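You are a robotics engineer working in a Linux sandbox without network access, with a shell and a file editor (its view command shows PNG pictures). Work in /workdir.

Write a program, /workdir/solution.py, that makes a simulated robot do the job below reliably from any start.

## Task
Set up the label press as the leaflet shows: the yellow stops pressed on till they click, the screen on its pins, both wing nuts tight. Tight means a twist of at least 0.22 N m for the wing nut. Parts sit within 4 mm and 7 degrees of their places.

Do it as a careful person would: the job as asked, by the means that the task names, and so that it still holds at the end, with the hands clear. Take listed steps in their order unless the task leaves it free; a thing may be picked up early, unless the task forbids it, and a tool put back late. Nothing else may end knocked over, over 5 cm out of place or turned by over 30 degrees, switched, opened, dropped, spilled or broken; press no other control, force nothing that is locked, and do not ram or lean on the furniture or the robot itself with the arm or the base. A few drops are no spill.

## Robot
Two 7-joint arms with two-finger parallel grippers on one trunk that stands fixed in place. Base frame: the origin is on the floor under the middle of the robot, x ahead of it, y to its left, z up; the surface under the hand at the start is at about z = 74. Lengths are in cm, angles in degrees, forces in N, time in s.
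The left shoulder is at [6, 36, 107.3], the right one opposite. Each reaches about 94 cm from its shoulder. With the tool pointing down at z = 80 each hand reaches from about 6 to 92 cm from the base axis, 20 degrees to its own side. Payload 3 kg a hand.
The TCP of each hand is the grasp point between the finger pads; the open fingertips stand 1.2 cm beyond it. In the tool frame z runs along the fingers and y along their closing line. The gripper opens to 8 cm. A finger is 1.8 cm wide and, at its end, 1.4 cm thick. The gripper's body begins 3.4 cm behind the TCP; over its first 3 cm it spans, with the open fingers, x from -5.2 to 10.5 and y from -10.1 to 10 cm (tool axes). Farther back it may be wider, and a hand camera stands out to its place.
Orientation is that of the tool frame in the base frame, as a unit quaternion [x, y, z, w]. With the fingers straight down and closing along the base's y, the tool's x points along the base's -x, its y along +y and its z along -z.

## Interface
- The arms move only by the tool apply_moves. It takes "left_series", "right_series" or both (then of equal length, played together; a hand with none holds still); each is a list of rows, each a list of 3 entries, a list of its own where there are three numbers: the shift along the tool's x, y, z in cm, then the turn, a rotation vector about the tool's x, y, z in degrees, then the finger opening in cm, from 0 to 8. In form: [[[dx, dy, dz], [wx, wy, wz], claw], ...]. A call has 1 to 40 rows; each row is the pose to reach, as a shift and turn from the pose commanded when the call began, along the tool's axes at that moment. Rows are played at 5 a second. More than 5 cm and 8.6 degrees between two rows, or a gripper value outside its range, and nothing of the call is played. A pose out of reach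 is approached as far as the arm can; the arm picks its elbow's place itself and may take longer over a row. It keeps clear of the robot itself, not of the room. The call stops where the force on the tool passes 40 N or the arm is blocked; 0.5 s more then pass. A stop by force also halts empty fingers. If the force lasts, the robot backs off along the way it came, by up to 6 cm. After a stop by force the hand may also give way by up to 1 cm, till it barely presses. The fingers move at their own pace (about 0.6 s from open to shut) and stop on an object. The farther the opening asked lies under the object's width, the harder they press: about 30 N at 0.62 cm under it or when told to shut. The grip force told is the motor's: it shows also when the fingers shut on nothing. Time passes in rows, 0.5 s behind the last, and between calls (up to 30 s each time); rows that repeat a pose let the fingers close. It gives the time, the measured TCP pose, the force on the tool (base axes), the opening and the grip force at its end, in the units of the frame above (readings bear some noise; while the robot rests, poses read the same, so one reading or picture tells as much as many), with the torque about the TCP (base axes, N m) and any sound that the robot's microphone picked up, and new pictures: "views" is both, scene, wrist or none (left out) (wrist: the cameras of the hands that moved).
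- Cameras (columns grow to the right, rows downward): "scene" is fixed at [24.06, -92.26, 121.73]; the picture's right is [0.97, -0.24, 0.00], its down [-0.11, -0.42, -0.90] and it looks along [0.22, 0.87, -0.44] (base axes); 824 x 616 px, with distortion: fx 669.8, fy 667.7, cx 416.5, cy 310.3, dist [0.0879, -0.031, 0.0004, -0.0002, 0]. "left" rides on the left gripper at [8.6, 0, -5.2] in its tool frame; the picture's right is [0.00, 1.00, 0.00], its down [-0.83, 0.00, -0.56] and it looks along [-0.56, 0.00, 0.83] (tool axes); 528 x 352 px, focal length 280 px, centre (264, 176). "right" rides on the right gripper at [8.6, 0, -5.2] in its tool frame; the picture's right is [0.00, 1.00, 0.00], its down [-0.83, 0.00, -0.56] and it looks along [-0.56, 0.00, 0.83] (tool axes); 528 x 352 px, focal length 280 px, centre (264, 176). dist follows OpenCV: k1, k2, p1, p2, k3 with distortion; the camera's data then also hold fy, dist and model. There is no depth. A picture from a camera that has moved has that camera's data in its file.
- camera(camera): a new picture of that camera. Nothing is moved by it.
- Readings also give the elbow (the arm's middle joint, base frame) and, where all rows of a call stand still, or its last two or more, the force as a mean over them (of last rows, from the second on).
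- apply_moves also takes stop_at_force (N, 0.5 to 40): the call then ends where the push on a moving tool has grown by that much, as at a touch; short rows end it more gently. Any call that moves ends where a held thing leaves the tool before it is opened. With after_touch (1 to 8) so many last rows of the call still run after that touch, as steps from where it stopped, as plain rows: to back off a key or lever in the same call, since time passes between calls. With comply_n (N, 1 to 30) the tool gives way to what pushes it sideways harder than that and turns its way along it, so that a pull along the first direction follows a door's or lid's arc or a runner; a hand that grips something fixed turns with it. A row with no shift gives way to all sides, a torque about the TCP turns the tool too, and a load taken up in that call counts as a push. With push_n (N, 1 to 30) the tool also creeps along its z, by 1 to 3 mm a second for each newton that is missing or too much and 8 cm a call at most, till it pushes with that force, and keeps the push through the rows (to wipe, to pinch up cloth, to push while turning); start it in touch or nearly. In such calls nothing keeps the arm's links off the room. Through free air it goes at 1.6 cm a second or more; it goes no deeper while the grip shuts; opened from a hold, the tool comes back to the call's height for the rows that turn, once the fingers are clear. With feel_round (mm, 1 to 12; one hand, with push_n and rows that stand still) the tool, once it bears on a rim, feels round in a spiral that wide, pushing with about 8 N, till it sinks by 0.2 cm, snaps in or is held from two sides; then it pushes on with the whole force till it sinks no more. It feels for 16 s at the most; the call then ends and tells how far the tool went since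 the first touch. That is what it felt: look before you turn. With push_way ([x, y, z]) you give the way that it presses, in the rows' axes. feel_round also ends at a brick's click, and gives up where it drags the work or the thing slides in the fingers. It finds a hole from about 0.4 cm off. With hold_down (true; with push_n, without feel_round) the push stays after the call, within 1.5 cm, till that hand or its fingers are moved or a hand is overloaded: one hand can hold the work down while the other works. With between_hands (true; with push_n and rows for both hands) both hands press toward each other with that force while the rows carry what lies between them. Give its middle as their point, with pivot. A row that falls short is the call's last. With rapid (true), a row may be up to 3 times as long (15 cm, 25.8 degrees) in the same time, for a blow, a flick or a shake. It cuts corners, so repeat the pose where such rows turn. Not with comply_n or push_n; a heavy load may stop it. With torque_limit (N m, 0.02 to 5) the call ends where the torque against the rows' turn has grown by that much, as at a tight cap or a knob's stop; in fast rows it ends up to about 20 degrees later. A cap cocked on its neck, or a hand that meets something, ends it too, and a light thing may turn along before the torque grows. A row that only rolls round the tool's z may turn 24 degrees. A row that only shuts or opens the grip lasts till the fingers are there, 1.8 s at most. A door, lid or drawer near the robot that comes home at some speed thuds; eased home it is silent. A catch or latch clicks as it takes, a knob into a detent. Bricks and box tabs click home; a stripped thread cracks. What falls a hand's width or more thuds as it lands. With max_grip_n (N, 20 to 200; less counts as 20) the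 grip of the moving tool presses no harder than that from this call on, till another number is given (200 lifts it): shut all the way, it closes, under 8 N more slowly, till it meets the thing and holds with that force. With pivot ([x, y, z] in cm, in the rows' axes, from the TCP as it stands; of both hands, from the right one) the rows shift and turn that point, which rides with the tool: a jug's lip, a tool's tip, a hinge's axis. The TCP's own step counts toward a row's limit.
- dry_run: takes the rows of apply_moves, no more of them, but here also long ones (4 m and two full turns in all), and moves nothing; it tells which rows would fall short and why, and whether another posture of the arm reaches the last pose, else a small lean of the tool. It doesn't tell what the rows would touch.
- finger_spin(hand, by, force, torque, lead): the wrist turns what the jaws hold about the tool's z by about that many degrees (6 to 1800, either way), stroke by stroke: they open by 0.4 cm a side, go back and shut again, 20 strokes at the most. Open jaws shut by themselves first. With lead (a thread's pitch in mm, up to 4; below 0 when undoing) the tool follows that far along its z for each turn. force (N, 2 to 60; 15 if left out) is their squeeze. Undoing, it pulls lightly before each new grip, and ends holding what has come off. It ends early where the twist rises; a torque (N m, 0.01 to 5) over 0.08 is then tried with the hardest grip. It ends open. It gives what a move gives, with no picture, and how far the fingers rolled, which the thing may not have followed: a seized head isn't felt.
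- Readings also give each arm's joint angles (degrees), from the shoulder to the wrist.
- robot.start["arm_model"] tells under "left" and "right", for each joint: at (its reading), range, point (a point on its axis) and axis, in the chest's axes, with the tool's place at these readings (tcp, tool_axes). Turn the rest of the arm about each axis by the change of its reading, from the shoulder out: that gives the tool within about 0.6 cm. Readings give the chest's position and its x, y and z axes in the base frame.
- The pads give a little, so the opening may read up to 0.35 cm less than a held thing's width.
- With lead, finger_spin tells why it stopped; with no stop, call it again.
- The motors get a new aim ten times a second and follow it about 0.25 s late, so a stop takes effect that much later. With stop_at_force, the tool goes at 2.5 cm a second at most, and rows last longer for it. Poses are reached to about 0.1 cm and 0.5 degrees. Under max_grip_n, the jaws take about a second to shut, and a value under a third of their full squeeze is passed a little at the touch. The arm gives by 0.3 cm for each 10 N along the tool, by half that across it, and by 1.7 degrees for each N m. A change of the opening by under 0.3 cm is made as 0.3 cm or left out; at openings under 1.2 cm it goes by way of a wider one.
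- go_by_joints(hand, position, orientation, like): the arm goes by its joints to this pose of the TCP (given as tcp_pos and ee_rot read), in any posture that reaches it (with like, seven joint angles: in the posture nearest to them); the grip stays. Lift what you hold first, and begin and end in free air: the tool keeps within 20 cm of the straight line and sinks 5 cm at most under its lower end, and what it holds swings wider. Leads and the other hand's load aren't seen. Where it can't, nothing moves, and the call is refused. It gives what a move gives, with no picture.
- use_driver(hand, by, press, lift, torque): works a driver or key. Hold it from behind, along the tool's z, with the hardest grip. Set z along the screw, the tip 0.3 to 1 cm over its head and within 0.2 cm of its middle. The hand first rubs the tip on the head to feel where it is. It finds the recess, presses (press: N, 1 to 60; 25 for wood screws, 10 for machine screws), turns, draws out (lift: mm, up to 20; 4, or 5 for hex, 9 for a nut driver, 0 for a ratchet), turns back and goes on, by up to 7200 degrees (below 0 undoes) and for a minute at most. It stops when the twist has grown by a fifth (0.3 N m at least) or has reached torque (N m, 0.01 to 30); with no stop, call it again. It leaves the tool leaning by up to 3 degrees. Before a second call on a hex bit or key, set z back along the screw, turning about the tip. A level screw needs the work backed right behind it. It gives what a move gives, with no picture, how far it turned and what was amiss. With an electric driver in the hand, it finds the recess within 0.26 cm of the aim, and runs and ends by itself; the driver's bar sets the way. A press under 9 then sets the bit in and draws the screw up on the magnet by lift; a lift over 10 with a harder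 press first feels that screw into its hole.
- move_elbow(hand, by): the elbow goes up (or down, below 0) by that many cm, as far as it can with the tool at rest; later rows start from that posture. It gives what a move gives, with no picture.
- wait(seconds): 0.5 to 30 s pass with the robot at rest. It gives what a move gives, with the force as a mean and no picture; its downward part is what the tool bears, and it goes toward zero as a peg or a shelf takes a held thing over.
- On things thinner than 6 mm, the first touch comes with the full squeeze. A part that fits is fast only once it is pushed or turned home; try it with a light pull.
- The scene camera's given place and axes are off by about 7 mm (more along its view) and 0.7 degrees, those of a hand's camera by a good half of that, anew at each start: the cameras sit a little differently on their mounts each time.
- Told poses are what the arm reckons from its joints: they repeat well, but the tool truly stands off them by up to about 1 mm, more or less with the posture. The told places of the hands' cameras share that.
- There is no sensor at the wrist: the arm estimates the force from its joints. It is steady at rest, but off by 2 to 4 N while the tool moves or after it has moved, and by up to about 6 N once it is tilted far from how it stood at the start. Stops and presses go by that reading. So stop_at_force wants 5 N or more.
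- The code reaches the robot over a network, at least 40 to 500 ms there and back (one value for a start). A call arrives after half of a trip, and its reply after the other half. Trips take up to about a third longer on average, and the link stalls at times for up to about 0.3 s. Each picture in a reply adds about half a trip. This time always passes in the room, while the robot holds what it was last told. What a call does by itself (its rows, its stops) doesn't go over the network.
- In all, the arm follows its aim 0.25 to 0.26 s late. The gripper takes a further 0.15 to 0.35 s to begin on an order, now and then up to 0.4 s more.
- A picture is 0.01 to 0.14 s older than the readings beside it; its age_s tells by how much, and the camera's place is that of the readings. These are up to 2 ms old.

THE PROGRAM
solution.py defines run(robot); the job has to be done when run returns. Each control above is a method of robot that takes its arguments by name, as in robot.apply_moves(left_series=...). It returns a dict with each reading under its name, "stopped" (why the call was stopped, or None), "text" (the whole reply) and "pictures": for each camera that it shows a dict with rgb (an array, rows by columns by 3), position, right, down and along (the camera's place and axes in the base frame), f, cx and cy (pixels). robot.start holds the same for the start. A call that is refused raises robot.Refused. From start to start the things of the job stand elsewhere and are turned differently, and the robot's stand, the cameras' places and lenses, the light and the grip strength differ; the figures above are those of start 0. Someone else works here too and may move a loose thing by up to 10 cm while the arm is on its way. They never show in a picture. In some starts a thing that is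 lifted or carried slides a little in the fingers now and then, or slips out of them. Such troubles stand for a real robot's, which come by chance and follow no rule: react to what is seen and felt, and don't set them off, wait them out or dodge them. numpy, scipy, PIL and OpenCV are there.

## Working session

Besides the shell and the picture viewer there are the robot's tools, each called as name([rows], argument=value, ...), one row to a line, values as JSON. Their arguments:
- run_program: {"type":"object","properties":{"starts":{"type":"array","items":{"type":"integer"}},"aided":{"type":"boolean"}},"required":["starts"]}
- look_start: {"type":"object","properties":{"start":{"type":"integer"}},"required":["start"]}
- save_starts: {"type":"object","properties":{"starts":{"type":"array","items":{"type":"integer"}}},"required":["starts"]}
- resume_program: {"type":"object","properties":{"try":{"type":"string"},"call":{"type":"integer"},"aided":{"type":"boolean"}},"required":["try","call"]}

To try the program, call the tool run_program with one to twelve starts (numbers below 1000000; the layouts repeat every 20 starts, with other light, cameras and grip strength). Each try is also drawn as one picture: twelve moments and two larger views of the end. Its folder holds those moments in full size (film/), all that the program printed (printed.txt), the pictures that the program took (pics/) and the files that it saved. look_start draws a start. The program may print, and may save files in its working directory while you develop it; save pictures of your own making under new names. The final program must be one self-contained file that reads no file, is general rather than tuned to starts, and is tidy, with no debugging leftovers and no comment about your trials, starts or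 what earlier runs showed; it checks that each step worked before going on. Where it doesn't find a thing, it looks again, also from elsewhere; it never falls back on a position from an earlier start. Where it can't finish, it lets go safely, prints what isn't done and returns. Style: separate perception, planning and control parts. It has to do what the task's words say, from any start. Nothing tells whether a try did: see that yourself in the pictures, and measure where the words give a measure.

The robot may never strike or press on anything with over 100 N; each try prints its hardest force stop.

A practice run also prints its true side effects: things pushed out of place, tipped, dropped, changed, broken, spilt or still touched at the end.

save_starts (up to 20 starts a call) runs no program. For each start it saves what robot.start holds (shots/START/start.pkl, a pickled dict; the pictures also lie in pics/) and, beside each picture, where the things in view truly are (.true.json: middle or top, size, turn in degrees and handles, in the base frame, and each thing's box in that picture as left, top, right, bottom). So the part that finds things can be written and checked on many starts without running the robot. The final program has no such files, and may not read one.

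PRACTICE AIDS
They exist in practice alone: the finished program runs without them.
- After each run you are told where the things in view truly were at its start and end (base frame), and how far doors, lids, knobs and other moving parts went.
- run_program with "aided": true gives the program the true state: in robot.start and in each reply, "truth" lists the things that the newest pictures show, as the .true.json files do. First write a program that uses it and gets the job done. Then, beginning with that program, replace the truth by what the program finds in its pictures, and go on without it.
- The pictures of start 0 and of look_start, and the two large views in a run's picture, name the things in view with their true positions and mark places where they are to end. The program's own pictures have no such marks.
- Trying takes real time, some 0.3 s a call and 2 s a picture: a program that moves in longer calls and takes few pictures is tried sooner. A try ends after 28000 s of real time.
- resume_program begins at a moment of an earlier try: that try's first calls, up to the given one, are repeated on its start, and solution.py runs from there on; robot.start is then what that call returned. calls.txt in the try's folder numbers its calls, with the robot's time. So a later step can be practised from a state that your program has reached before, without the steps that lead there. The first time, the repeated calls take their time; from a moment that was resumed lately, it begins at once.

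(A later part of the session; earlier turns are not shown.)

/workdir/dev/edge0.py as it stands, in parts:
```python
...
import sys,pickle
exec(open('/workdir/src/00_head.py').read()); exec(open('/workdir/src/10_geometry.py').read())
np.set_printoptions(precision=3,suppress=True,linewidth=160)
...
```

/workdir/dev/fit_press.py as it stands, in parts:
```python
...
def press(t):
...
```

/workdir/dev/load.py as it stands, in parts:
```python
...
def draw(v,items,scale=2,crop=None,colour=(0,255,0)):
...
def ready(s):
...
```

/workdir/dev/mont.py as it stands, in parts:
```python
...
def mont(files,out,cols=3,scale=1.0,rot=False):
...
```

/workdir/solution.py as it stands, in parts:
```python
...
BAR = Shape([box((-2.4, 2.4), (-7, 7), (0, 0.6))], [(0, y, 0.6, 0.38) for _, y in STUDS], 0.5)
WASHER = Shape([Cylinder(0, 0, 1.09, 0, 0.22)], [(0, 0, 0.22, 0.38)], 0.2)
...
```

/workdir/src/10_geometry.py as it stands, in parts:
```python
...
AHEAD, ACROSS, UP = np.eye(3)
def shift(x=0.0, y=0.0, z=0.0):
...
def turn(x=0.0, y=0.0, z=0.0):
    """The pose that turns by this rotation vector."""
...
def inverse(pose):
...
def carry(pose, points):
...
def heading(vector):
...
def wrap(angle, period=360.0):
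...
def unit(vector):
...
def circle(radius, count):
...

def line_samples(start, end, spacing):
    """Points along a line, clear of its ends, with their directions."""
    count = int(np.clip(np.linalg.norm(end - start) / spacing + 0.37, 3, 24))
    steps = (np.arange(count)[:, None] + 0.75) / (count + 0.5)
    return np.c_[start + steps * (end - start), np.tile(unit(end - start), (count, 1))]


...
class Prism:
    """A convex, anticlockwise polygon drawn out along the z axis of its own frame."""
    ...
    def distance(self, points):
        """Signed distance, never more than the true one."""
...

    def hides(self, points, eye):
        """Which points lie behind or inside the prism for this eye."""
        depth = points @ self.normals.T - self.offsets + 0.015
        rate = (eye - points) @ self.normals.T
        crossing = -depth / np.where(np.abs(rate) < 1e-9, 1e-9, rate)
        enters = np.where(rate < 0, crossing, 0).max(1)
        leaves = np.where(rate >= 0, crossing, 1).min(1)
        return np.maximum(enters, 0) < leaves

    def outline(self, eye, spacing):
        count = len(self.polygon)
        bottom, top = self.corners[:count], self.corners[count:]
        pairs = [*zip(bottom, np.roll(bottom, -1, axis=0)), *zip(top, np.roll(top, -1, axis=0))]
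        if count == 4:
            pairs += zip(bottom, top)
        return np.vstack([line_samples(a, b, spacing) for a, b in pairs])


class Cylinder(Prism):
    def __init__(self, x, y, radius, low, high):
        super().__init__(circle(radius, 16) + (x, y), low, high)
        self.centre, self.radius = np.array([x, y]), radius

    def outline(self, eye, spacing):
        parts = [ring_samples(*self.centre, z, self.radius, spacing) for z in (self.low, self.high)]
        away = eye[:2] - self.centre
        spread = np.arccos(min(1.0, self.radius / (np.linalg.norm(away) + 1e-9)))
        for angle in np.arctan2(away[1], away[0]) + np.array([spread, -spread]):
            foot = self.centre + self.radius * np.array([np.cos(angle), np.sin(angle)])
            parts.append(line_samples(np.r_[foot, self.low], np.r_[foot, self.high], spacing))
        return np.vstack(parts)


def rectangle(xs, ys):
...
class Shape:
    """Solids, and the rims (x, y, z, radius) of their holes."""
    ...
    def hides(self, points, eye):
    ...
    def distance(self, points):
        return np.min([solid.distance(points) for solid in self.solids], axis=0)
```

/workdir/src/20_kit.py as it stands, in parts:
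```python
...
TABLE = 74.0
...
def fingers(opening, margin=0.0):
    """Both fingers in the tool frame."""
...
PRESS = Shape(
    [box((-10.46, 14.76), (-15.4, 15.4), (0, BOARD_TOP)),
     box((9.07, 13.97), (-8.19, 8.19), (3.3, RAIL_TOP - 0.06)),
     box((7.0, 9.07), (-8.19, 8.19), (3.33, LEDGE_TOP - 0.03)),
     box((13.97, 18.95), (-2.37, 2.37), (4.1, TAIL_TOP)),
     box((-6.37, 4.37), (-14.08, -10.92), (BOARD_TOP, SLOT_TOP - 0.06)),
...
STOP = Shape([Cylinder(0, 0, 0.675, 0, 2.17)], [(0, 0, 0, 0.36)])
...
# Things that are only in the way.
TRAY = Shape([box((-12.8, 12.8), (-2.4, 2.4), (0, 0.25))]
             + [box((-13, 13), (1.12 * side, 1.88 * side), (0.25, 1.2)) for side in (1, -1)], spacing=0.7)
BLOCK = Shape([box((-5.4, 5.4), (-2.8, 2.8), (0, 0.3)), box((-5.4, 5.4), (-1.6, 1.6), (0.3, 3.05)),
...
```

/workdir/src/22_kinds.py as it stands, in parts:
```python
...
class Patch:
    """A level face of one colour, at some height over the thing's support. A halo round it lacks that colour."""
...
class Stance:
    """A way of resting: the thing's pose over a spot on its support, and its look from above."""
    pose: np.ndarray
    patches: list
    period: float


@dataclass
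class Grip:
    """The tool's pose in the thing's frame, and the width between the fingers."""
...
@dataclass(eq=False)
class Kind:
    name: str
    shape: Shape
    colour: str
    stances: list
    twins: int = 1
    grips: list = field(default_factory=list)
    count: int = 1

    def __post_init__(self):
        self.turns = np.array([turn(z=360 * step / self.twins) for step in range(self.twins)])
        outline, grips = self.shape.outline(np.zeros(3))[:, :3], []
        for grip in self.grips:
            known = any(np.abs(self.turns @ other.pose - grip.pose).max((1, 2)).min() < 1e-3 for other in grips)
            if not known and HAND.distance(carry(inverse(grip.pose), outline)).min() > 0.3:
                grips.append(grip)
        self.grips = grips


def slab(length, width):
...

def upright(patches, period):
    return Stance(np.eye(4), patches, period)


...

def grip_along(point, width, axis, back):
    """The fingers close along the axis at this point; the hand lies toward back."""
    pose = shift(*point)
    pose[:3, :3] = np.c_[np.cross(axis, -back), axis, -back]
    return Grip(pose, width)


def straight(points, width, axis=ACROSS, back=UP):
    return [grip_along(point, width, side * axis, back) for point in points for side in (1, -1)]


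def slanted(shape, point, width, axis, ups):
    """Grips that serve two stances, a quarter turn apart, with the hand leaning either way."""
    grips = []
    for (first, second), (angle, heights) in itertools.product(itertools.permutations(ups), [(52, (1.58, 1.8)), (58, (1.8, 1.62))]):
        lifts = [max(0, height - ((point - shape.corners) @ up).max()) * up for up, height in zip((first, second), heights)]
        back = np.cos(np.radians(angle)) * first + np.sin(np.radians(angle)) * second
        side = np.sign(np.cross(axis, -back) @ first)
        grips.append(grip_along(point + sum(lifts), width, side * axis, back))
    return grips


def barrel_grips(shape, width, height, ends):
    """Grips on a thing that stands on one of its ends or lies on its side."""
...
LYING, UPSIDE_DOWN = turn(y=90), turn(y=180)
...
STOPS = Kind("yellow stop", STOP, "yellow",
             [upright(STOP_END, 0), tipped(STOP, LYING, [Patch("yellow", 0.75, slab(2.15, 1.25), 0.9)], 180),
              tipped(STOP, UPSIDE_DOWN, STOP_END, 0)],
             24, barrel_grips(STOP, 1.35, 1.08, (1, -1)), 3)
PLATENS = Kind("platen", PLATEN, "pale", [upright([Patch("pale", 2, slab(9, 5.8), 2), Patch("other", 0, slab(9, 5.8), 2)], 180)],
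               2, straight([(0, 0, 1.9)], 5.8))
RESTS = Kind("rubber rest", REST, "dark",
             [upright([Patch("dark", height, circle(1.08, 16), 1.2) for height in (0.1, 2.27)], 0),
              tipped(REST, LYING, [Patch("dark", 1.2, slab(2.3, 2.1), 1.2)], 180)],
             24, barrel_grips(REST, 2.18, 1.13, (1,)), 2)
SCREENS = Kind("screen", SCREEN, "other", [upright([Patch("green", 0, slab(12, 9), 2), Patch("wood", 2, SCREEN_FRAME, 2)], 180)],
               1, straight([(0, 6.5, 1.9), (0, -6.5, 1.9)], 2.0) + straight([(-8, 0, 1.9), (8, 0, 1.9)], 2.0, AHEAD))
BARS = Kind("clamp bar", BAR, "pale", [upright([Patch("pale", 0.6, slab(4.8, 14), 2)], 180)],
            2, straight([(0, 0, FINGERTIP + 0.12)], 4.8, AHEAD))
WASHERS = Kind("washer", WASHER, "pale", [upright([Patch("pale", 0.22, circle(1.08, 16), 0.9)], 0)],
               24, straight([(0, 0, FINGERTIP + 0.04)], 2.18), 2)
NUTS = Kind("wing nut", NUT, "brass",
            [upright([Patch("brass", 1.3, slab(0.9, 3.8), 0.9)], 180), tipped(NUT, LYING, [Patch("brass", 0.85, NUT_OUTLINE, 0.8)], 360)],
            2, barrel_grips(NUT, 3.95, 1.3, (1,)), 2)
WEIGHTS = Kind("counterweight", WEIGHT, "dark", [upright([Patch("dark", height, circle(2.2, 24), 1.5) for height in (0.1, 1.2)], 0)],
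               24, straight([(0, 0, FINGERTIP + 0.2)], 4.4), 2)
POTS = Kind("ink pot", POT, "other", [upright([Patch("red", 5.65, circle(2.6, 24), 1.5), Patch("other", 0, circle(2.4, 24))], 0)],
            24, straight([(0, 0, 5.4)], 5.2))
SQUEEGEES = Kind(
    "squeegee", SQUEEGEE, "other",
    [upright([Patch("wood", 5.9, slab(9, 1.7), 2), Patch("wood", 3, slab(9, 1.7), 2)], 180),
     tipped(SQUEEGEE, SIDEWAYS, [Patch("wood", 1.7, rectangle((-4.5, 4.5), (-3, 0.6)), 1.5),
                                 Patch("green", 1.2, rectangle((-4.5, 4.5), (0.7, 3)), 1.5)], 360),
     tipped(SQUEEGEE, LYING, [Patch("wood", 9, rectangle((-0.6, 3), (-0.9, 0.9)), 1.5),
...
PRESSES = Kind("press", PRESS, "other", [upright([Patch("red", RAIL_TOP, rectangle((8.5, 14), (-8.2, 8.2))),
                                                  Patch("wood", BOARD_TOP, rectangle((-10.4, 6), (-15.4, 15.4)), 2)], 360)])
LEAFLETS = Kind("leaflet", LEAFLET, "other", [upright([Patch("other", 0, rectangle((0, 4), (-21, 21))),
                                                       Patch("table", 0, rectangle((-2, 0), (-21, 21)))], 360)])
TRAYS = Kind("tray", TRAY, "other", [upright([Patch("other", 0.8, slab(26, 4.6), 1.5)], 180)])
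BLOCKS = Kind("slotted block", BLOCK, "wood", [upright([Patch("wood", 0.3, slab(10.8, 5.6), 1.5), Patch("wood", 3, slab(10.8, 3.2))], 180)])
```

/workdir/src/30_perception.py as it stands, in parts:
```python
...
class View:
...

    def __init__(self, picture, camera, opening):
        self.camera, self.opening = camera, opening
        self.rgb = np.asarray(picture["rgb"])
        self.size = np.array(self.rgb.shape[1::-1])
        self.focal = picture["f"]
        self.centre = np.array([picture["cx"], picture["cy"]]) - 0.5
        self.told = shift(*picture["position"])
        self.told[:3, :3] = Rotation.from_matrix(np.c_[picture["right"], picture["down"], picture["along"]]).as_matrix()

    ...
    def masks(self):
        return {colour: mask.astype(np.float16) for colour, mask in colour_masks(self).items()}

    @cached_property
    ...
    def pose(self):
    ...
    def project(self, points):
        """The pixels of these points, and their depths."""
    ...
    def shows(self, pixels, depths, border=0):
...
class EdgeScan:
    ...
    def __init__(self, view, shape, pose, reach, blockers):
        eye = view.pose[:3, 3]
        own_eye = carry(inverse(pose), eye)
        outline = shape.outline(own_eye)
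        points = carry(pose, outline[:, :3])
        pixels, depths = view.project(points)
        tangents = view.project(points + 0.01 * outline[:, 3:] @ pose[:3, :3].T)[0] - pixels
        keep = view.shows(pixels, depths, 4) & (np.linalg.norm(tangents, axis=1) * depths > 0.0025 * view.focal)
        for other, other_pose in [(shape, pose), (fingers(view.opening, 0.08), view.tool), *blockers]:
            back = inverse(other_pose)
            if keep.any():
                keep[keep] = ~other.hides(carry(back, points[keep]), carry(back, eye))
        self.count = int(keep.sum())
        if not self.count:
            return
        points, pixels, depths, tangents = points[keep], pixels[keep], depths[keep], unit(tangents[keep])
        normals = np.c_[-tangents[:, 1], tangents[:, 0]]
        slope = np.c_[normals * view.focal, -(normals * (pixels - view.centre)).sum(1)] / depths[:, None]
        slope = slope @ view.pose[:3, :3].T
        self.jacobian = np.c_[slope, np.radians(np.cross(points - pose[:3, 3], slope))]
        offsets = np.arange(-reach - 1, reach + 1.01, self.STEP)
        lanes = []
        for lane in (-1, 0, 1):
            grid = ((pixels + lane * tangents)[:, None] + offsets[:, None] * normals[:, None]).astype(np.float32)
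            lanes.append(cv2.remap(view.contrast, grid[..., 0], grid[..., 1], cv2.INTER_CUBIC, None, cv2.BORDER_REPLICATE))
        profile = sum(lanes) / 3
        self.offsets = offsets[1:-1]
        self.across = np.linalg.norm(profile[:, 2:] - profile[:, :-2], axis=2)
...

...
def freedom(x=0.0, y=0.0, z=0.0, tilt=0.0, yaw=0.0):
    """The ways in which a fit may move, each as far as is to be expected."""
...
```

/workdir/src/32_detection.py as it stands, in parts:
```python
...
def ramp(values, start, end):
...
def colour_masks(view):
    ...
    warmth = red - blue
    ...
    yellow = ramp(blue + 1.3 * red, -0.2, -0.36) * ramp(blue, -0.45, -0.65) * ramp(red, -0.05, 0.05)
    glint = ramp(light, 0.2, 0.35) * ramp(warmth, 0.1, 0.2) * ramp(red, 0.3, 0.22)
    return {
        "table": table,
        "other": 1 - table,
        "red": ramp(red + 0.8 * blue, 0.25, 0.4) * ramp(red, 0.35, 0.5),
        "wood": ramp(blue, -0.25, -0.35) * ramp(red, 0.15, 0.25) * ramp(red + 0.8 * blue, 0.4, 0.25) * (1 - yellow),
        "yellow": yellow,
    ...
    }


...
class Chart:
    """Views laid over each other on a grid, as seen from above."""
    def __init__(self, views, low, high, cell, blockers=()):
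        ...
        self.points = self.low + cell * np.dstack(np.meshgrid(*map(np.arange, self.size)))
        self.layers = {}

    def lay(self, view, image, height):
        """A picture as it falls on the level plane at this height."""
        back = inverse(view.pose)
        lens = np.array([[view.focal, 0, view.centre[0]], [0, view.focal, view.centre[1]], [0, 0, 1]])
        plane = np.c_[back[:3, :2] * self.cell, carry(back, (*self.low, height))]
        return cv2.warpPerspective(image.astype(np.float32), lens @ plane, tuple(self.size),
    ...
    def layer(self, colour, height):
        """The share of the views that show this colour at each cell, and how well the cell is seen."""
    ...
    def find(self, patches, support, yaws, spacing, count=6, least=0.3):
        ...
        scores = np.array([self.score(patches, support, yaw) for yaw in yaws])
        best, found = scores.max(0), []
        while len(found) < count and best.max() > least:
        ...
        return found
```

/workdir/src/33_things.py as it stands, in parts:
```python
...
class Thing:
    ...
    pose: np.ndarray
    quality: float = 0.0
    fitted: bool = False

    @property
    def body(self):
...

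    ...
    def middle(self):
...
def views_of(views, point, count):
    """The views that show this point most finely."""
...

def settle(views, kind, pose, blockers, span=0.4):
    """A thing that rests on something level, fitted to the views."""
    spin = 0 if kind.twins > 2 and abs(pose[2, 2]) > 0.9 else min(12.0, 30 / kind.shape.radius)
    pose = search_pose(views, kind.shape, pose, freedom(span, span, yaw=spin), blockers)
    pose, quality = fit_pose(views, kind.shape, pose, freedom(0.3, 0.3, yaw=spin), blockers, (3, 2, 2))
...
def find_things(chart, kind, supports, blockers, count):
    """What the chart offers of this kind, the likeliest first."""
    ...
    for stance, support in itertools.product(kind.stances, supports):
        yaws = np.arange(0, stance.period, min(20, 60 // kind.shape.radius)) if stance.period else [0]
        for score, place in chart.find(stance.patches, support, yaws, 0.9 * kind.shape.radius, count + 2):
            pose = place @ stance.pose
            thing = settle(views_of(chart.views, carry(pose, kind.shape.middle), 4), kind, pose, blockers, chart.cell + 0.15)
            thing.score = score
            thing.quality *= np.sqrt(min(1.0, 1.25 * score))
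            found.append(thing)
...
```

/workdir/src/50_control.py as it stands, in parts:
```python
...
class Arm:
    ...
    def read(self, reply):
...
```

View /tmp/a.png

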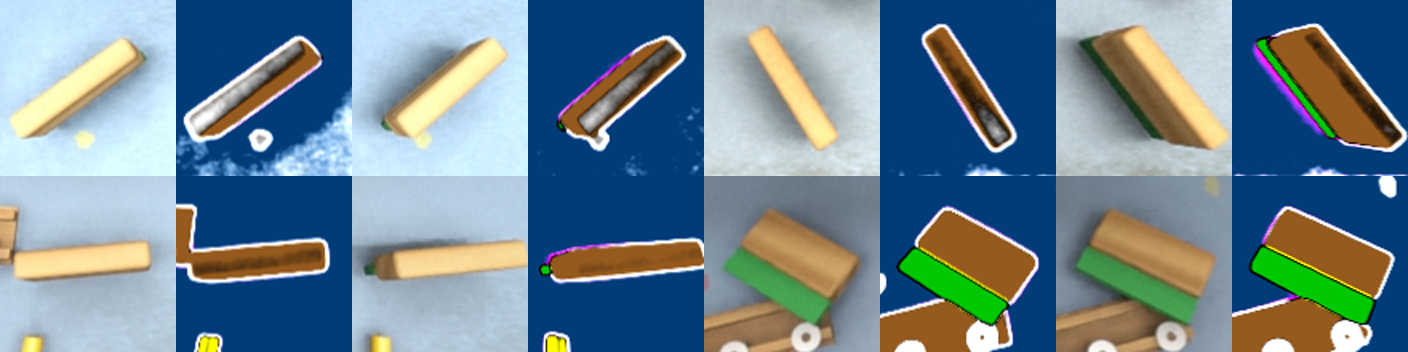

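```bash
cd /workdir && python3 - <<'E'
import re
def sub(f,a,b,n=1):
    s=open(f).read(); assert a in s,(f,a); open(f,'w').write(s.replace(a,b,n))
sub('src/32_detection.py','''    return {
        "table": table,''','''    glare = 0.12 * ramp(view.rgb[..., 0].astype(np.float32), 238, 250)
    return {
        "table": table,''')
sub('src/32_detection.py','ramp(blue, -0.25, -0.35) * ramp(red, 0.15, 0.25) *','ramp(blue, -0.25, -0.35) * ramp(red + glare, 0.15, 0.25) *')
sub('src/10_geometry.py','''        if count == 4:
            pairs += zip(bottom, top)
        return np.vstack([line_samples(a, b, spacing) for a, b in pairs])
''','''        if count == 4:
            pairs += zip(bottom, top)
        return np.vstack([line_samples(a, b, spacing) for a, b in pairs])

    def skin(self, spacing):
        """Points all over the surface."""
        ring = np.vstack([spread(a, b, spacing)[:-1] for a, b in zip(self.polygon, np.roll(self.polygon, -1, axis=0))])
        grid = np.array(list(itertools.product(*map(spread, ring.min(0), ring.max(0), [spacing] * 2))))
        sides = carry(self.frame, [(x, y, z) for z in spread(self.low, self.high, spacing) for x, y in ring])
        ends = carry(self.frame, [(x, y, z) for z in (self.low, self.high) for x, y in grid])
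        return np.vstack([sides, ends[self.distance(ends) < 1e-6]])
''')
sub('src/10_geometry.py','''def line_samples(''','''def spread(start, end, spacing):
    """Even steps from start to end, none longer than the spacing."""
    return np.linspace(start, end, max(1, int(np.ceil(np.linalg.norm(np.subtract(end, start)) / spacing))) + 1)


def line_samples(''')
sub('src/10_geometry.py','''        spread = np.arccos(min(1.0, self.radius / (np.linalg.norm(away) + 1e-9)))
        for angle in np.arctan2(away[1], away[0]) + np.array([spread, -spread]):''','''        aside = np.arccos(min(1.0, self.radius / (np.linalg.norm(away) + 1e-9)))
        for angle in np.arctan2(away[1], away[0]) + np.array([aside, -aside]):''')
sub('src/10_geometry.py','''        return np.min([solid.distance(points) for solid in self.solids], axis=0)
''','''        return np.min([solid.distance(points) for solid in self.solids], axis=0)

    def skin(self, spacing):
        return np.vstack([solid.skin(spacing) for solid in self.solids])

    def bottom(self, pose):
        return carry(pose, self.corners)[:, 2].min()
''')
# view: load in the hand
sub('src/30_perception.py','''    def __init__(self, picture, camera, opening):
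        self.camera, self.opening = camera, opening
''','''    def __init__(self, picture, camera, opening):
        self.camera, self.opening, self.load = camera, opening, []
''')
sub('src/30_perception.py','''        for other, other_pose in [(shape, pose), (fingers(view.opening, 0.08), view.tool), *blockers]:''','''        load = [body for body in view.load if body[0] is not shape]
        for other, other_pose in [(shape, pose), (fingers(view.opening, 0.08), view.tool), *load, *blockers]:''')
sub('src/30_perception.py','''            back = inverse(other_pose)
            if keep.any():
                keep[keep] = ~other.hides(carry(back, points[keep]), carry(back, eye))''','''            back = inverse(other_pose)
            if keep.any():
                keep[keep] = ~other.hides(carry(back, points[keep]), carry(back, eye))''')
sub('src/10_geometry.py','''    def hides(self, points, eye):
        return np.any([solid.hides(points, eye) for solid in self.solids], axis=0)''','''    def hides(self, points, eye):
        rays = points - eye
        nearest = np.clip(rays @ (self.middle - eye) / (rays ** 2).sum(1), 0, 1)[:, None] * rays + eye
        hidden = np.linalg.norm(nearest - self.middle, axis=1) < self.radius
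        if hidden.any():
            hidden[hidden] = np.any([solid.hides(points[hidden], eye) for solid in self.solids], axis=0)
        return hidden''')
# kinds
sub('src/22_kinds.py','''    pose: np.ndarray
    patches: list
    period: float
''','''    pose: np.ndarray
    patches: list
    period: float
    steady: bool = True
''')
sub('src/22_kinds.py','''    pose: np.ndarray
    width: float
''','''    pose: np.ndarray
    width: float
    cost: float = 0.0
''')
sub('src/22_kinds.py','''    count: int = 1

''','''    count: int = 1
    supports: tuple = (0.0,)
    reverse: np.ndarray = None

''')
sub('src/22_kinds.py','''class Kind:
''','''class Kind:
    """Twins are the turns about its axis that leave a thing the same. Only its holes tell it from its reverse."""
''')
sub('src/22_kinds.py','''def upright(patches, period):
    return Stance(np.eye(4), patches, period)''','''def upright(patches, period, steady=True):
    return Stance(np.eye(4), patches, period, steady)''')
sub('src/22_kinds.py','''def grip_along(point, width, axis, back):''','''def grip_along(point, width, axis, back, cost):''')
sub('src/22_kinds.py','return Grip(pose, width)','return Grip(pose, width, cost)')
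sub('src/22_kinds.py','''def straight(points, width, axis=ACROSS, back=UP):
    return [grip_along(point, width, side * axis, back) for''','''def straight(points, width, axis=ACROSS, back=UP, cost=0.0):
    return [grip_along(point, width, side * axis, back, cost) for''')
sub('src/22_kinds.py','side * axis, back))\n    return grips','side * axis, back, 3.0))\n    return grips')
sub('src/22_kinds.py','barrel_grips(STOP, 1.35, 1.08, (1, -1)), 3)','barrel_grips(STOP, 1.35, 1.08, (1, -1)), 3, reverse=shift(z=2.17) @ UPSIDE_DOWN)')
sub('src/22_kinds.py','''straight([(-8, 0, 1.9), (8, 0, 1.9)], 2.0, AHEAD))''','''straight([(-8, 0, 1.9), (8, 0, 1.9)], 2.0, AHEAD, cost=12),
               reverse=turn(z=180))''')
sub('src/22_kinds.py','FINGERTIP + 0.12)], 4.8, AHEAD))','FINGERTIP + 0.12)], 4.8, AHEAD), supports=(TRAY_TOP, 0.0))')
sub('src/22_kinds.py','FINGERTIP + 0.04)], 2.18), 2)','FINGERTIP + 0.04)], 2.18), 2, supports=(TRAY_TOP, 0.0))')
sub('src/22_kinds.py','Patch("wood", 3, slab(9, 1.7), 2)], 180),','Patch("wood", 3, slab(9, 1.7), 2)], 180, steady=False),')
sub('src/22_kinds.py','Patch("table", 0, rectangle((-2, 0), (-21, 21)))], 360)])','Patch("table", 0, rectangle((-2, 0), (-21, 21)))], 90)])')
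sub('src/22_kinds.py','rectangle((-10.4, 6), (-15.4, 15.4)), 2)], 360)])','rectangle((-10.4, 6), (-15.4, 15.4)), 2)], 120)])')
sub('src/22_kinds.py','''"""A way of resting: the thing's pose over a spot on its support, and its look from above."""''','''"""A way of resting: the thing's pose over a spot on its support, its look from above, and the span of headings to try."""''')
sub('src/20_kit.py','''TRAY = Shape(''','''TRAY_TOP = 1.2
TRAY = Shape(''')
sub('src/20_kit.py','(0.25, 1.2)) for side','(0.25, TRAY_TOP)) for side')
sub('src/33_things.py','''            thing.score = score
''','')
sub('src/33_things.py','np.arange(0, stance.period, min(20, 60 // kind.shape.radius))','np.arange(-stance.period / 2, stance.period / 2, min(20, 60 // kind.shape.radius))')
E
sed -i 's/period/span/g' src/22_kinds.py src/33_things.py
python3 - <<'E'
s=open('/workdir/src/33_things.py').read()
s=s.replace('blockers, span=0.4):','blockers, slack=0.4):').replace('freedom(span, span, yaw=spin)','freedom(slack, slack, yaw=spin)')
open('/workdir/src/33_things.py','w').write(s)
E
cat > src/35_scene.py <<'E'


# ---- The whole table ----

def hole_evidence(views, shape, pose, blockers):
    """Above 0 where the views show the shape's holes, below 0 where they show none in their places."""
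    total = 0.0
    for view, (x, y, z, radius) in itertools.product(views, shape.rims):
        eye = view.pose[:3, 3]
        way = carry(inverse(pose), eye) - (x, y, z)
        facing = unit(way)[2] * np.sign(z - shape.middle[2])
        points = carry(pose, np.c_[np.vstack([circle(0.45 * radius, 8), circle(1.45 * radius, 8)]) + (x, y), np.full(16, z)])
        pixels, depths = view.project(points)
        if facing < 0.25 or not view.shows(pixels, depths, 2).all():
            continue
        if any(other.hides(carry(inverse(place), points), carry(inverse(place), eye)).any()
               for other, place in [(fingers(view.opening, 0.1), view.tool), *blockers]):
            continue
        light = np.log(ndimage.map_coordinates(view.rgb[..., 1].astype(np.float32), pixels.T[::-1], order=1) + 6)
        darkness = np.median(light[8:]) - light[:8].mean()
        total += (30 * facing / np.linalg.norm(way)) ** 2 * np.clip(darkness / 0.1 - 1, -1, 2)
    return total


def orient(thing, views, blockers):
    """Turns a thing round where its holes show at the other end."""
    shape, reverse = thing.kind.shape, thing.kind.reverse
    if reverse is not None:
        thing.certainty += hole_evidence(views, shape, thing.pose, blockers) - hole_evidence(views, shape, thing.pose @ reverse, blockers)
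        if thing.certainty < 0:
            thing.pose, thing.certainty = thing.pose @ reverse, -thing.certainty


class Scene:
    """The press, the table round it and the things on both."""

    ORDER = (LEAFLETS, SCREENS, BARS, TRAYS, WASHERS, BLOCKS, PLATENS, POTS, SQUEEGEES, WEIGHTS, RESTS, STOPS, NUTS)
    SURE = 0.3

    def __init__(self, press):
        self.press, self.things, self.clutter = press, [], []
        self.low, self.high = press[:2, 3] - (26, 68), press[:2, 3] + (52, 68)
        self.edge = rectangle(*zip(self.low, self.high))
        self.bare = np.zeros((0, 2))

    def bodies(self, *left_out):
        return [(PRESS, self.press)] + [thing.body for thing in self.things if thing not in left_out]

    def loose(self, kind):
        return [thing for thing in self.things if thing.kind is kind and not thing.fitted]

    def missing(self, kind):
        return kind.count - sum(thing.kind is kind for thing in self.things)

    def margin(self, point):
        """How far a point lies inside the table's edge."""
        return cv2.pointPolygonTest(self.edge.astype(np.float32), (float(point[0]), float(point[1])), True)

    def read_table(self, views):
        """The table's edge, and the points on it that have bare table all round."""
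        chart = Chart(views, self.low, self.high, 0.5)
        bare = (chart.layer("table", TABLE)[0] > 0.6).astype(np.uint8)
        labels = ndimage.label(cv2.morphologyEx(bare, cv2.MORPH_OPEN, np.ones((5, 5))))[0]
        table = labels == np.bincount(labels[labels > 0]).argmax()
        self.edge = cv2.convexHull(chart.points[table].astype(np.float32))[:, 0]
        table = cv2.morphologyEx(bare, cv2.MORPH_CLOSE, np.ones((7, 7)))
        self.bare = chart.points[::4, ::4][cv2.distanceTransform(table, cv2.DIST_L2, 3)[::4, ::4] * chart.cell > 3]

    def read_clutter(self, views):
        """Whatever else stands tall on the table, as cylinders."""
        chart = Chart(views, self.low, self.high, 0.5, self.bodies())
        filled = np.all([chart.layer("other", TABLE + height)[0] > 0.8 for height in (0, 2, 4)], axis=0)
        inside = cv2.fillConvexPoly(np.zeros(filled.shape, np.uint8), np.int32((self.edge - self.low) / chart.cell), 1)
        filled = cv2.morphologyEx(filled & cv2.erode(inside, np.ones((7, 7))), cv2.MORPH_OPEN, np.ones((7, 7)))
        outlines = cv2.findContours(filled, cv2.RETR_EXTERNAL, cv2.CHAIN_APPROX_SIMPLE)[0]
        self.clutter = [(Shape([Prism(cv2.convexHull(outline)[:, 0] * chart.cell + self.low, 0, 13)]), shift(z=TABLE))
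                        for outline in outlines]

    def detect(self, kind, views, around=None, reach=0.0, supports=()):
        """Adds the things of this kind that are missing and that the views show. True if there was one."""
        low, high = (self.low, self.high) if around is None else (around[:2] - reach, around[:2] + reach)
        beneath = [thing for thing in self.things if (thing.kind, kind) in ((BARS, TRAYS), (TRAYS, WASHERS), (TRAYS, BARS))]
        chart = Chart(views, low, high, 0.5 if kind.shape.radius > 4 else 0.25, [] if supports else self.bodies(*beneath))
        found = find_things(chart, kind, [TABLE + height for height in supports or kind.supports], self.bodies(), self.missing(kind))
        found = [thing for thing in found if thing.quality > self.SURE and self.margin(thing.middle) > 0
                 and all(shape.distance(carry(inverse(pose), thing.middle)) > 0 for shape, pose in self.bodies(*beneath))]
        for thing in found[:self.missing(kind)]:
            orient(thing, views, self.bodies())
            self.things.append(thing)
        return bool(found)

    def survey(self, views):
        """Finds everything anew that is not yet fitted."""
        self.things = [thing for thing in self.things if thing.fitted]
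        self.read_table(views)
        for kind in self.ORDER:
            if self.missing(kind):
                self.detect(kind, views)
        self.read_clutter(views)
E
python3 - <<'E'
s=open('/workdir/src/33_things.py').read()
s=s.replace("    quality: float = 0.0\n","    quality: float = 0.0\n    certainty: float = 0.0\n")
open('/workdir/src/33_things.py','w').write(s)
E
cat > /tmp/c2.py <<'E'
exec(open('/workdir/dev/load.py').read())
NM={'yellow stop':'yellow lay stop','platen':'white platen','rubber rest':'rubber screen rest','screen':'printing screen','washer':'thick washer'}
for s in map(int,sys.argv[1:]):
    views,cams,truth,P=ready(s); sv=[v for v in views if v.tag=='survey']; t0=time.time()
    sc=Scene(P); sc.survey(sv); o=[]
    for k in sc.ORDER:
        tr=[t for t in truth if t['name']==NM.get(k.name,k.name)]; x=k.name.split()[-1][:4]+':'+'MISSING'*sc.missing(k)
        for th in sc.loose(k):
            x+=f' {th.quality*100:.0f}'
            if tr:
                t=min(tr,key=lambda t:np.linalg.norm(th.middle[:2]-t['centre'][:2])); x+='!'*int(np.linalg.norm(th.middle[:2]-t['centre'][:2])>0.5)
                if k is STOPS: x+=f"({th.certainty:.1f}{'!'*int(abs(wrap(heading(th.pose[:,2])-t['yaw']+90))>30)})"
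                if k is SCREENS: x+=f"({th.certainty:.1f} {wrap(heading(th.pose[:,0])-t['yaw']):.0f})"
        o.append(x)
    print(s,*o,len(sc.clutter),f'{time.time()-t0:.0f}s',flush=True)
    pickle.dump((P,[(th.kind.name,th.pose) for th in sc.things],[c[0].solids[0].polygon for c in sc.clutter],sc.edge,sc.bare),open(f'/tmp/scene{s}.pkl','wb'))
E
(python3 /tmp/c2.py 0 1 2 3 4 5 6 7 8 9 > /tmp/o1 2>&1 & python3 /tmp/c2.py 10 11 12 13 14 15 16 17 18 19 > /tmp/o2 2>&1; wait; cat /tmp/o1 /tmp/o2)
```

```text
0 leaf: 74 scre: 86(11.4 90) bar: 93 tray: 69 wash: 96 92 bloc: 91 plat: 88 pot: 75 sque: 77 coun: 88 84 rest: 95 94 stop: 83(0.0!) 83(0.1!) 73(0.0!) nut: 70 65 2 6s
1 leaf:MISSING scre: 70(7.7 91) bar: 71 tray: 61 wash: 93 86 bloc: 89 plat: 96 pot: 66 sque: 73 coun: 79 78 rest: 88 75 stop: 70(0.1!) 67(0.1) 62(0.4) nut: 64 41 3 5s
2 leaf:MISSING scre: 81(8.1 90) bar: 84 tray: 66 wash: 91 91 bloc:MISSING plat: 86 pot: 65 sque: 70 coun: 92 83 rest: 78 73 stop: 78(0.1) 70(0.0) 69(0.0) nut: 54 40 4 6s
3 leaf: 87 scre: 89(7.0 90) bar: 77 tray: 59 wash: 83 82 bloc: 86 plat: 97 pot: 68 sque: 71 coun: 91 84 rest: 79 79 stop: 59(0.1) 56(0.0!) 54(0.3) nut: 60 47 3 6s
4 leaf: 72 scre: 78(11.2 91) bar: 71 tray: 68 wash: 70 70 bloc: 86 plat: 83 pot: 61 sque: 64 coun: 84 78 rest: 57 53 stop: 77(0.0!) 70(0.0) 60(0.2) nut:MISSING 47 2 6s
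5 leaf: 88 scre: 86(9.0 90) bar: 83 tray: 62 wash: 93 93 bloc: 86 plat: 97 pot: 74 sque: 69 coun: 89 86 rest: 92 79 stop: 76(0.0) 73(1.5!) 67(0.5) nut: 58 46 2 6s
6 leaf:MISSING scre: 87(9.2 90) bar: 77 tray: 79 wash: 97 95 bloc: 93 plat: 99 pot: 67 sque: 82 coun: 92 90 rest: 89 83 stop: 70(0.1) 66(0.5) 54(0.3) nut: 57 46 2 6s
7 leaf: 79 scre: 79(9.6 89) bar: 86 tray: 62 wash: 94 92 bloc: 87 plat: 84 pot: 63 sque: 73 coun: 79 79 rest: 69 62 stop: 82(0.0!) 70(0.1) 55(0.3) nut: 57 36 2 6s
8 leaf:MISSING scre: 85(7.7 90) bar: 84 tray: 65 wash: 90 87 bloc: 89 plat: 96 pot: 77 sque: 73 coun: 99 89 rest: 85 81 stop: 72(0.2!) 69(0.1!) 58(0.2!) nut: 80 74 3 6s
9 leaf:MISSING scre: 84(10.0 90) bar: 89 tray: 83 wash: 93 81 bloc: 94 plat: 92 pot: 70 sque: 78 coun: 99 90 rest: 92 81 stop: 83(0.3!) 79(0.3) 44(0.2!) nut: 62 60 2 6s
10 leaf: 86 scre: 90(8.7 89) bar: 87 tray: 67 wash: 94 92 bloc: 92 plat: 98 pot: 70 sque: 66 coun: 91 87 rest: 90 83 stop: 78(0.0!) 68(0.2) 63(0.3) nut: 69 49 2 6s
11 leaf:MISSING scre: 82(10.3 90) bar: 83 tray: 69 wash: 89 88 bloc: 85 plat: 89 pot: 69 sque: 69 coun: 87 79 rest: 81 76 stop: 72(0.1) 65(0.1) 63(0.0) nut: 57 45 3 5s
12 leaf:MISSING scre: 90(7.4 90) bar: 75 tray: 72 wash: 77 73 bloc: 86 plat: 90 pot: 72 sque: 64 coun: 92 86 rest: 76 69 stop: 80(0.3!) 65(0.0) 63(0.2) nut: 51 47 1 6s
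13 leaf:MISSING scre: 86(8.1 90) bar: 83 tray: 68 wash: 98 95 bloc: 92 plat: 88 pot: 74 sque: 70 coun: 90 87 rest: 92 75 stop: 85(0.0!) 73(0.1) 71(0.5) nut: 78 68 3 6s
14 leaf:MISSING scre: 89(7.1 90) bar: 95 tray: 75 wash: 96 96 bloc: 92 plat: 90 pot: 73 sque: 76 coun: 95 91 rest: 92 75 stop: 88(0.1!) 80(0.0) 74(0.1!) nut: 66 56 3 6s
15 leaf: 83 scre: 75(10.2 90) bar: 80 tray: 55 wash: 88 87 bloc: 87 plat: 84 pot: 69 sque: 49 coun: 84 73 rest: 76 60 stop: 66(0.0!) 64(0.0) 60(0.0!) nut: 58 41 2 6s
16 leaf:MISSING scre: 85(8.2 90) bar: 89 tray: 71 wash: 95 95 bloc: 93 plat: 86 pot: 72 sque: 71 coun: 94 93 rest: 87 86 stop: 83(0.1!) 73(0.1) 72(0.1!) nut: 69 65 3 6s
17 leaf: 80 scre: 82(7.7 89) bar: 97 tray: 80 wash: 97 96 bloc: 85 plat: 95 pot: 71 sque: 79 coun: 97 95 rest: 92 89 stop: 90(0.2) 88(0.3) 80(0.3) nut: 73 68 2 6s
18 leaf: 70 scre: 77(10.4 90) bar: 79 tray:MISSING wash: 82 79 bloc: 86 plat: 87 pot: 73 sque: 62 coun: 95 88 rest: 87 70 stop: 75(0.1!) 75(0.1) 67(0.2) nut: 64 32 2 6s
19 leaf:MISSING scre: 90(8.1 90) bar: 74 tray: 80 wash: 96 92 bloc: 92 plat: 93 pot: 68 sque: 66 coun: 94 88 rest: 92 87 stop: 74(0.1) 70(0.1) 65(0.3) nut: 73 53 3 6s
```

```bash
cd /workdir && cat > dev/ed.py <<'E'
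def sub(f,a,b,n=1):
    f='/workdir/src/'+f if not f.startswith('/') else f
    s=open(f).read(); assert a in s,(f,a); assert n!=1 or s.count(a)==1,('ambiguous',f,a); open(f,'w').write(s.replace(a,b))
E
python3 - <<'E'
exec(open('/workdir/dev/ed.py').read())
sub('32_detection.py','''        self.layers = {}
''','''        self.layers = {}
        self.allowed = np.ones(self.size[::-1], bool)

    def keep_within(self, polygon, margin):
        inside = cv2.fillConvexPoly(np.zeros(self.allowed.shape, np.uint8), np.int32((polygon - self.low) / self.cell), 1)
        self.allowed = cv2.distanceTransform(inside, cv2.DIST_L2, 3) * self.cell > margin
''')
sub('32_detection.py','best, found = scores.max(0), []','best, found = scores.max(0) * self.allowed, []')
sub('35_scene.py','''        inside = cv2.fillConvexPoly(np.zeros(filled.shape, np.uint8), np.int32((self.edge - self.low) / chart.cell), 1)
        filled = cv2.morphologyEx(filled & cv2.erode(inside, np.ones((7, 7))), cv2.MORPH_OPEN, np.ones((7, 7)))''','''        chart.keep_within(self.edge, 2)
        filled = cv2.morphologyEx(np.uint8(filled & chart.allowed), cv2.MORPH_OPEN, np.ones((7, 7)))''')
sub('35_scene.py','''        found = find_things(''','''        chart.keep_within(self.edge, kind.shape.radius / 4)
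        found = find_things(''')
sub('35_scene.py',''' and self.margin(thing.middle) > 0
''','''
''')
E
cat > /tmp/l3.py <<'E'
exec(open('/workdir/dev/load.py').read())
ims=[]
for s,kind in ((2,BLOCKS),(18,TRAYS),(4,NUTS),(1,LEAFLETS),(9,LEAFLETS)):
    views,cams,truth,P=ready(s); sv=[v for v in views if v.tag=='survey']
    sc=Scene(P); sc.survey(sv); print(s,[k.name for k in sc.ORDER if sc.missing(k)])
    sc.things=[t for t in sc.things if t.kind is not kind]
    ch=Chart(sv,sc.low,sc.high,0.5 if kind.shape.radius>4 else .25,[b for b in sc.bodies() if kind is not TRAYS or b[0] not in(BAR,WASHER)]); ch.keep_within(sc.edge,kind.shape.radius/4)
    f=find_things(ch,kind,[TABLE],sc.bodies(),kind.count)
    print([(round(float(t.quality),2),carry(inverse(P),t.middle).round(1),round(heading(t.pose[:,0]))) for t in f])
    if kind is NUTS:
        for t in f[:2]:
            for v in views_of(sv,t.middle,3): ims.append(draw(v,[t.body],5,200))
mont(ims,'/tmp/a.png',6,1)
E
python3 /tmp/l3.py
```

```text
2 ['leaflet']
[(0.9, array([  0.5, -38.5,   1.5]), 0), (0.03, array([-18.2, -61.6,   1.5]), -51)]
18 []
[(0.62, array([ 11.8, -34.6,   0.6]), -84), (0.04, array([ 38.8, -54. ,   0.6]), -6)]
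4 []
[(0.47, array([  3.3, -17. ,   0.8]), -141), (0.31, array([-12.8, -13.5,   0.8]), 172), (0.17, array([ 46.5, -47.9,   1. ]), -73)]
1 ['leaflet']
[(0.0, array([36.1,  6.3, 13.2]), -7), (0.0, array([41.2, 30.7, 13.2]), -17)]
9 ['leaflet']
[(0.0, array([34.6,  5. , 13.2]), -3), (0.0, array([35.6, 29. , 13.2]), -3), (0.0, array([ 39.2, -21.9,  13.2]), 25)]
```

View /tmp/a.png

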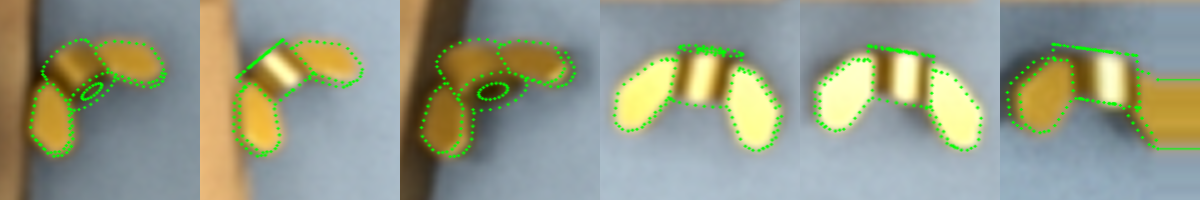

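```bash
cd /workdir && python3 - <<'E'
exec(open('/workdir/dev/ed.py').read())
sub('32_detection.py','''    glint = ramp(light, 0.2, 0.35) * ramp(warmth, 0.1, 0.2) * ramp(red, 0.3, 0.22)
    glare = 0.12 * ramp(view.rgb[..., 0].astype(np.float32), 238, 250)
''','''    glare = ramp(view.rgb[..., 0].astype(np.float32), 238, 250)
    glint = np.maximum(ramp(light, 0.2, 0.35), glare) * ramp(warmth, 0.1, 0.2) * ramp(red, 0.3, 0.22)
''')
sub('32_detection.py','ramp(red + glare,','ramp(red + 0.12 * glare,')
sub('33_things.py','''            pose = place @ stance.pose
            thing = settle(views_of(chart.views, carry(pose, kind.shape.middle), 4), kind, pose, blockers, chart.cell + 0.15)''','''            thing = settle(views_of(chart.views, place[:3, 3] + UP, 4), kind, place @ stance.pose, blockers, chart.cell + 0.15)''')
sub('22_kinds.py','''LEAFLETS = Kind("leaflet", LEAFLET, "other", [upright([Patch("other", 0, rectangle((0, 4), (-21, 21))),
                                                       Patch("table", 0, rectangle((-2, 0), (-21, 21)))], 90)])''','''LEAFLETS = Kind("leaflet", LEAFLET, "other", [upright([Patch("other", 0, rectangle((0, 2), (-21, 21))),
                                                       Patch("table", 0, rectangle((-2, 0), (-21, 21)))]
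                                                      + [Patch("other", 0, rectangle((0, 1.5), (15 * side, 21 * side)), 3)
                                                         for side in (1, -1)], 90)])''')
E
sed -i "s/if k is STOPS: x+=.*/pass/; s/if k is SCREENS: x+=.*/pass/" /tmp/c2.py
(python3 /tmp/c2.py 0 1 2 3 4 5 6 7 8 9 > /tmp/o1 2>&1 & python3 /tmp/c2.py 10 11 12 13 14 15 16 17 18 19 > /tmp/o2 2>&1; wait; cat /tmp/o1 /tmp/o2 | awk '{printf "%s %s %s ", $1,$2,$3; for(i=4;i<=NF;i++) if($i ~ /MISS|!/) printf "%s ", $i; print $(NF-3),$(NF-2),$(NF-1)}')
cat > /tmp/l4.py <<'E'
exec(open('/workdir/dev/load.py').read())
K={k.name:k for k in Scene.ORDER}; ims=[]
for s in range(20):
    P,th,cl,edge,bare=pickle.load(open(f'/tmp/scene{s}.pkl','rb')); im=np.zeros((420,240,3),np.uint8)
    px=lambda p:np.int32(((np.array(p)[...,:2]-P[:2,3])*(3,-3)+(70,210)))
    cv2.polylines(im,[px(edge)],True,(255,128,0))
    for b in px(bare): im[b[1]%420,b[0]%240]=(0,160,0)
    for c in cl: cv2.polylines(im,[px(c)],True,(0,0,255))
    for sh,T in [(PRESS,P)]+[(K[n].shape,T) for n,T in th]:
        for so in sh.solids: cv2.polylines(im,[cv2.convexHull(px(carry(T,so.corners)))],True,(255,255,255))
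    cv2.putText(im,str(s),(2,14),0,.5,(0,255,255)); ims.append(im)
mont(ims,'/tmp/a.png',7,1)
E
python3 /tmp/l4.py
```

```text
0 leaf: 78 73 71 1
1 leaf: 62 64 41 2
2 leaf: 66 54 40 2
3 leaf: 82 60 47 2
4 leaf: 72 50 48 2
5 leaf: 81 58 47 2
6 leaf: 87 62 53 1
7 leaf: 77 59 51 2
8 leaf: 89 80 74 2
9 leaf: 93 66 62 1
10 leaf: 82 69 49 2
11 leaf: 84 58 45 2
12 leaf: 92 50 44 0
13 leaf: 82 74 68 2
14 leaf: 76 67 57 2
15 leaf: 80 58 41 2
16 leaf: 94 71 70 2
17 leaf: 69 75 68 2
18 leaf: 83 65 51 2
19 leaf: 65 73 53 2
```

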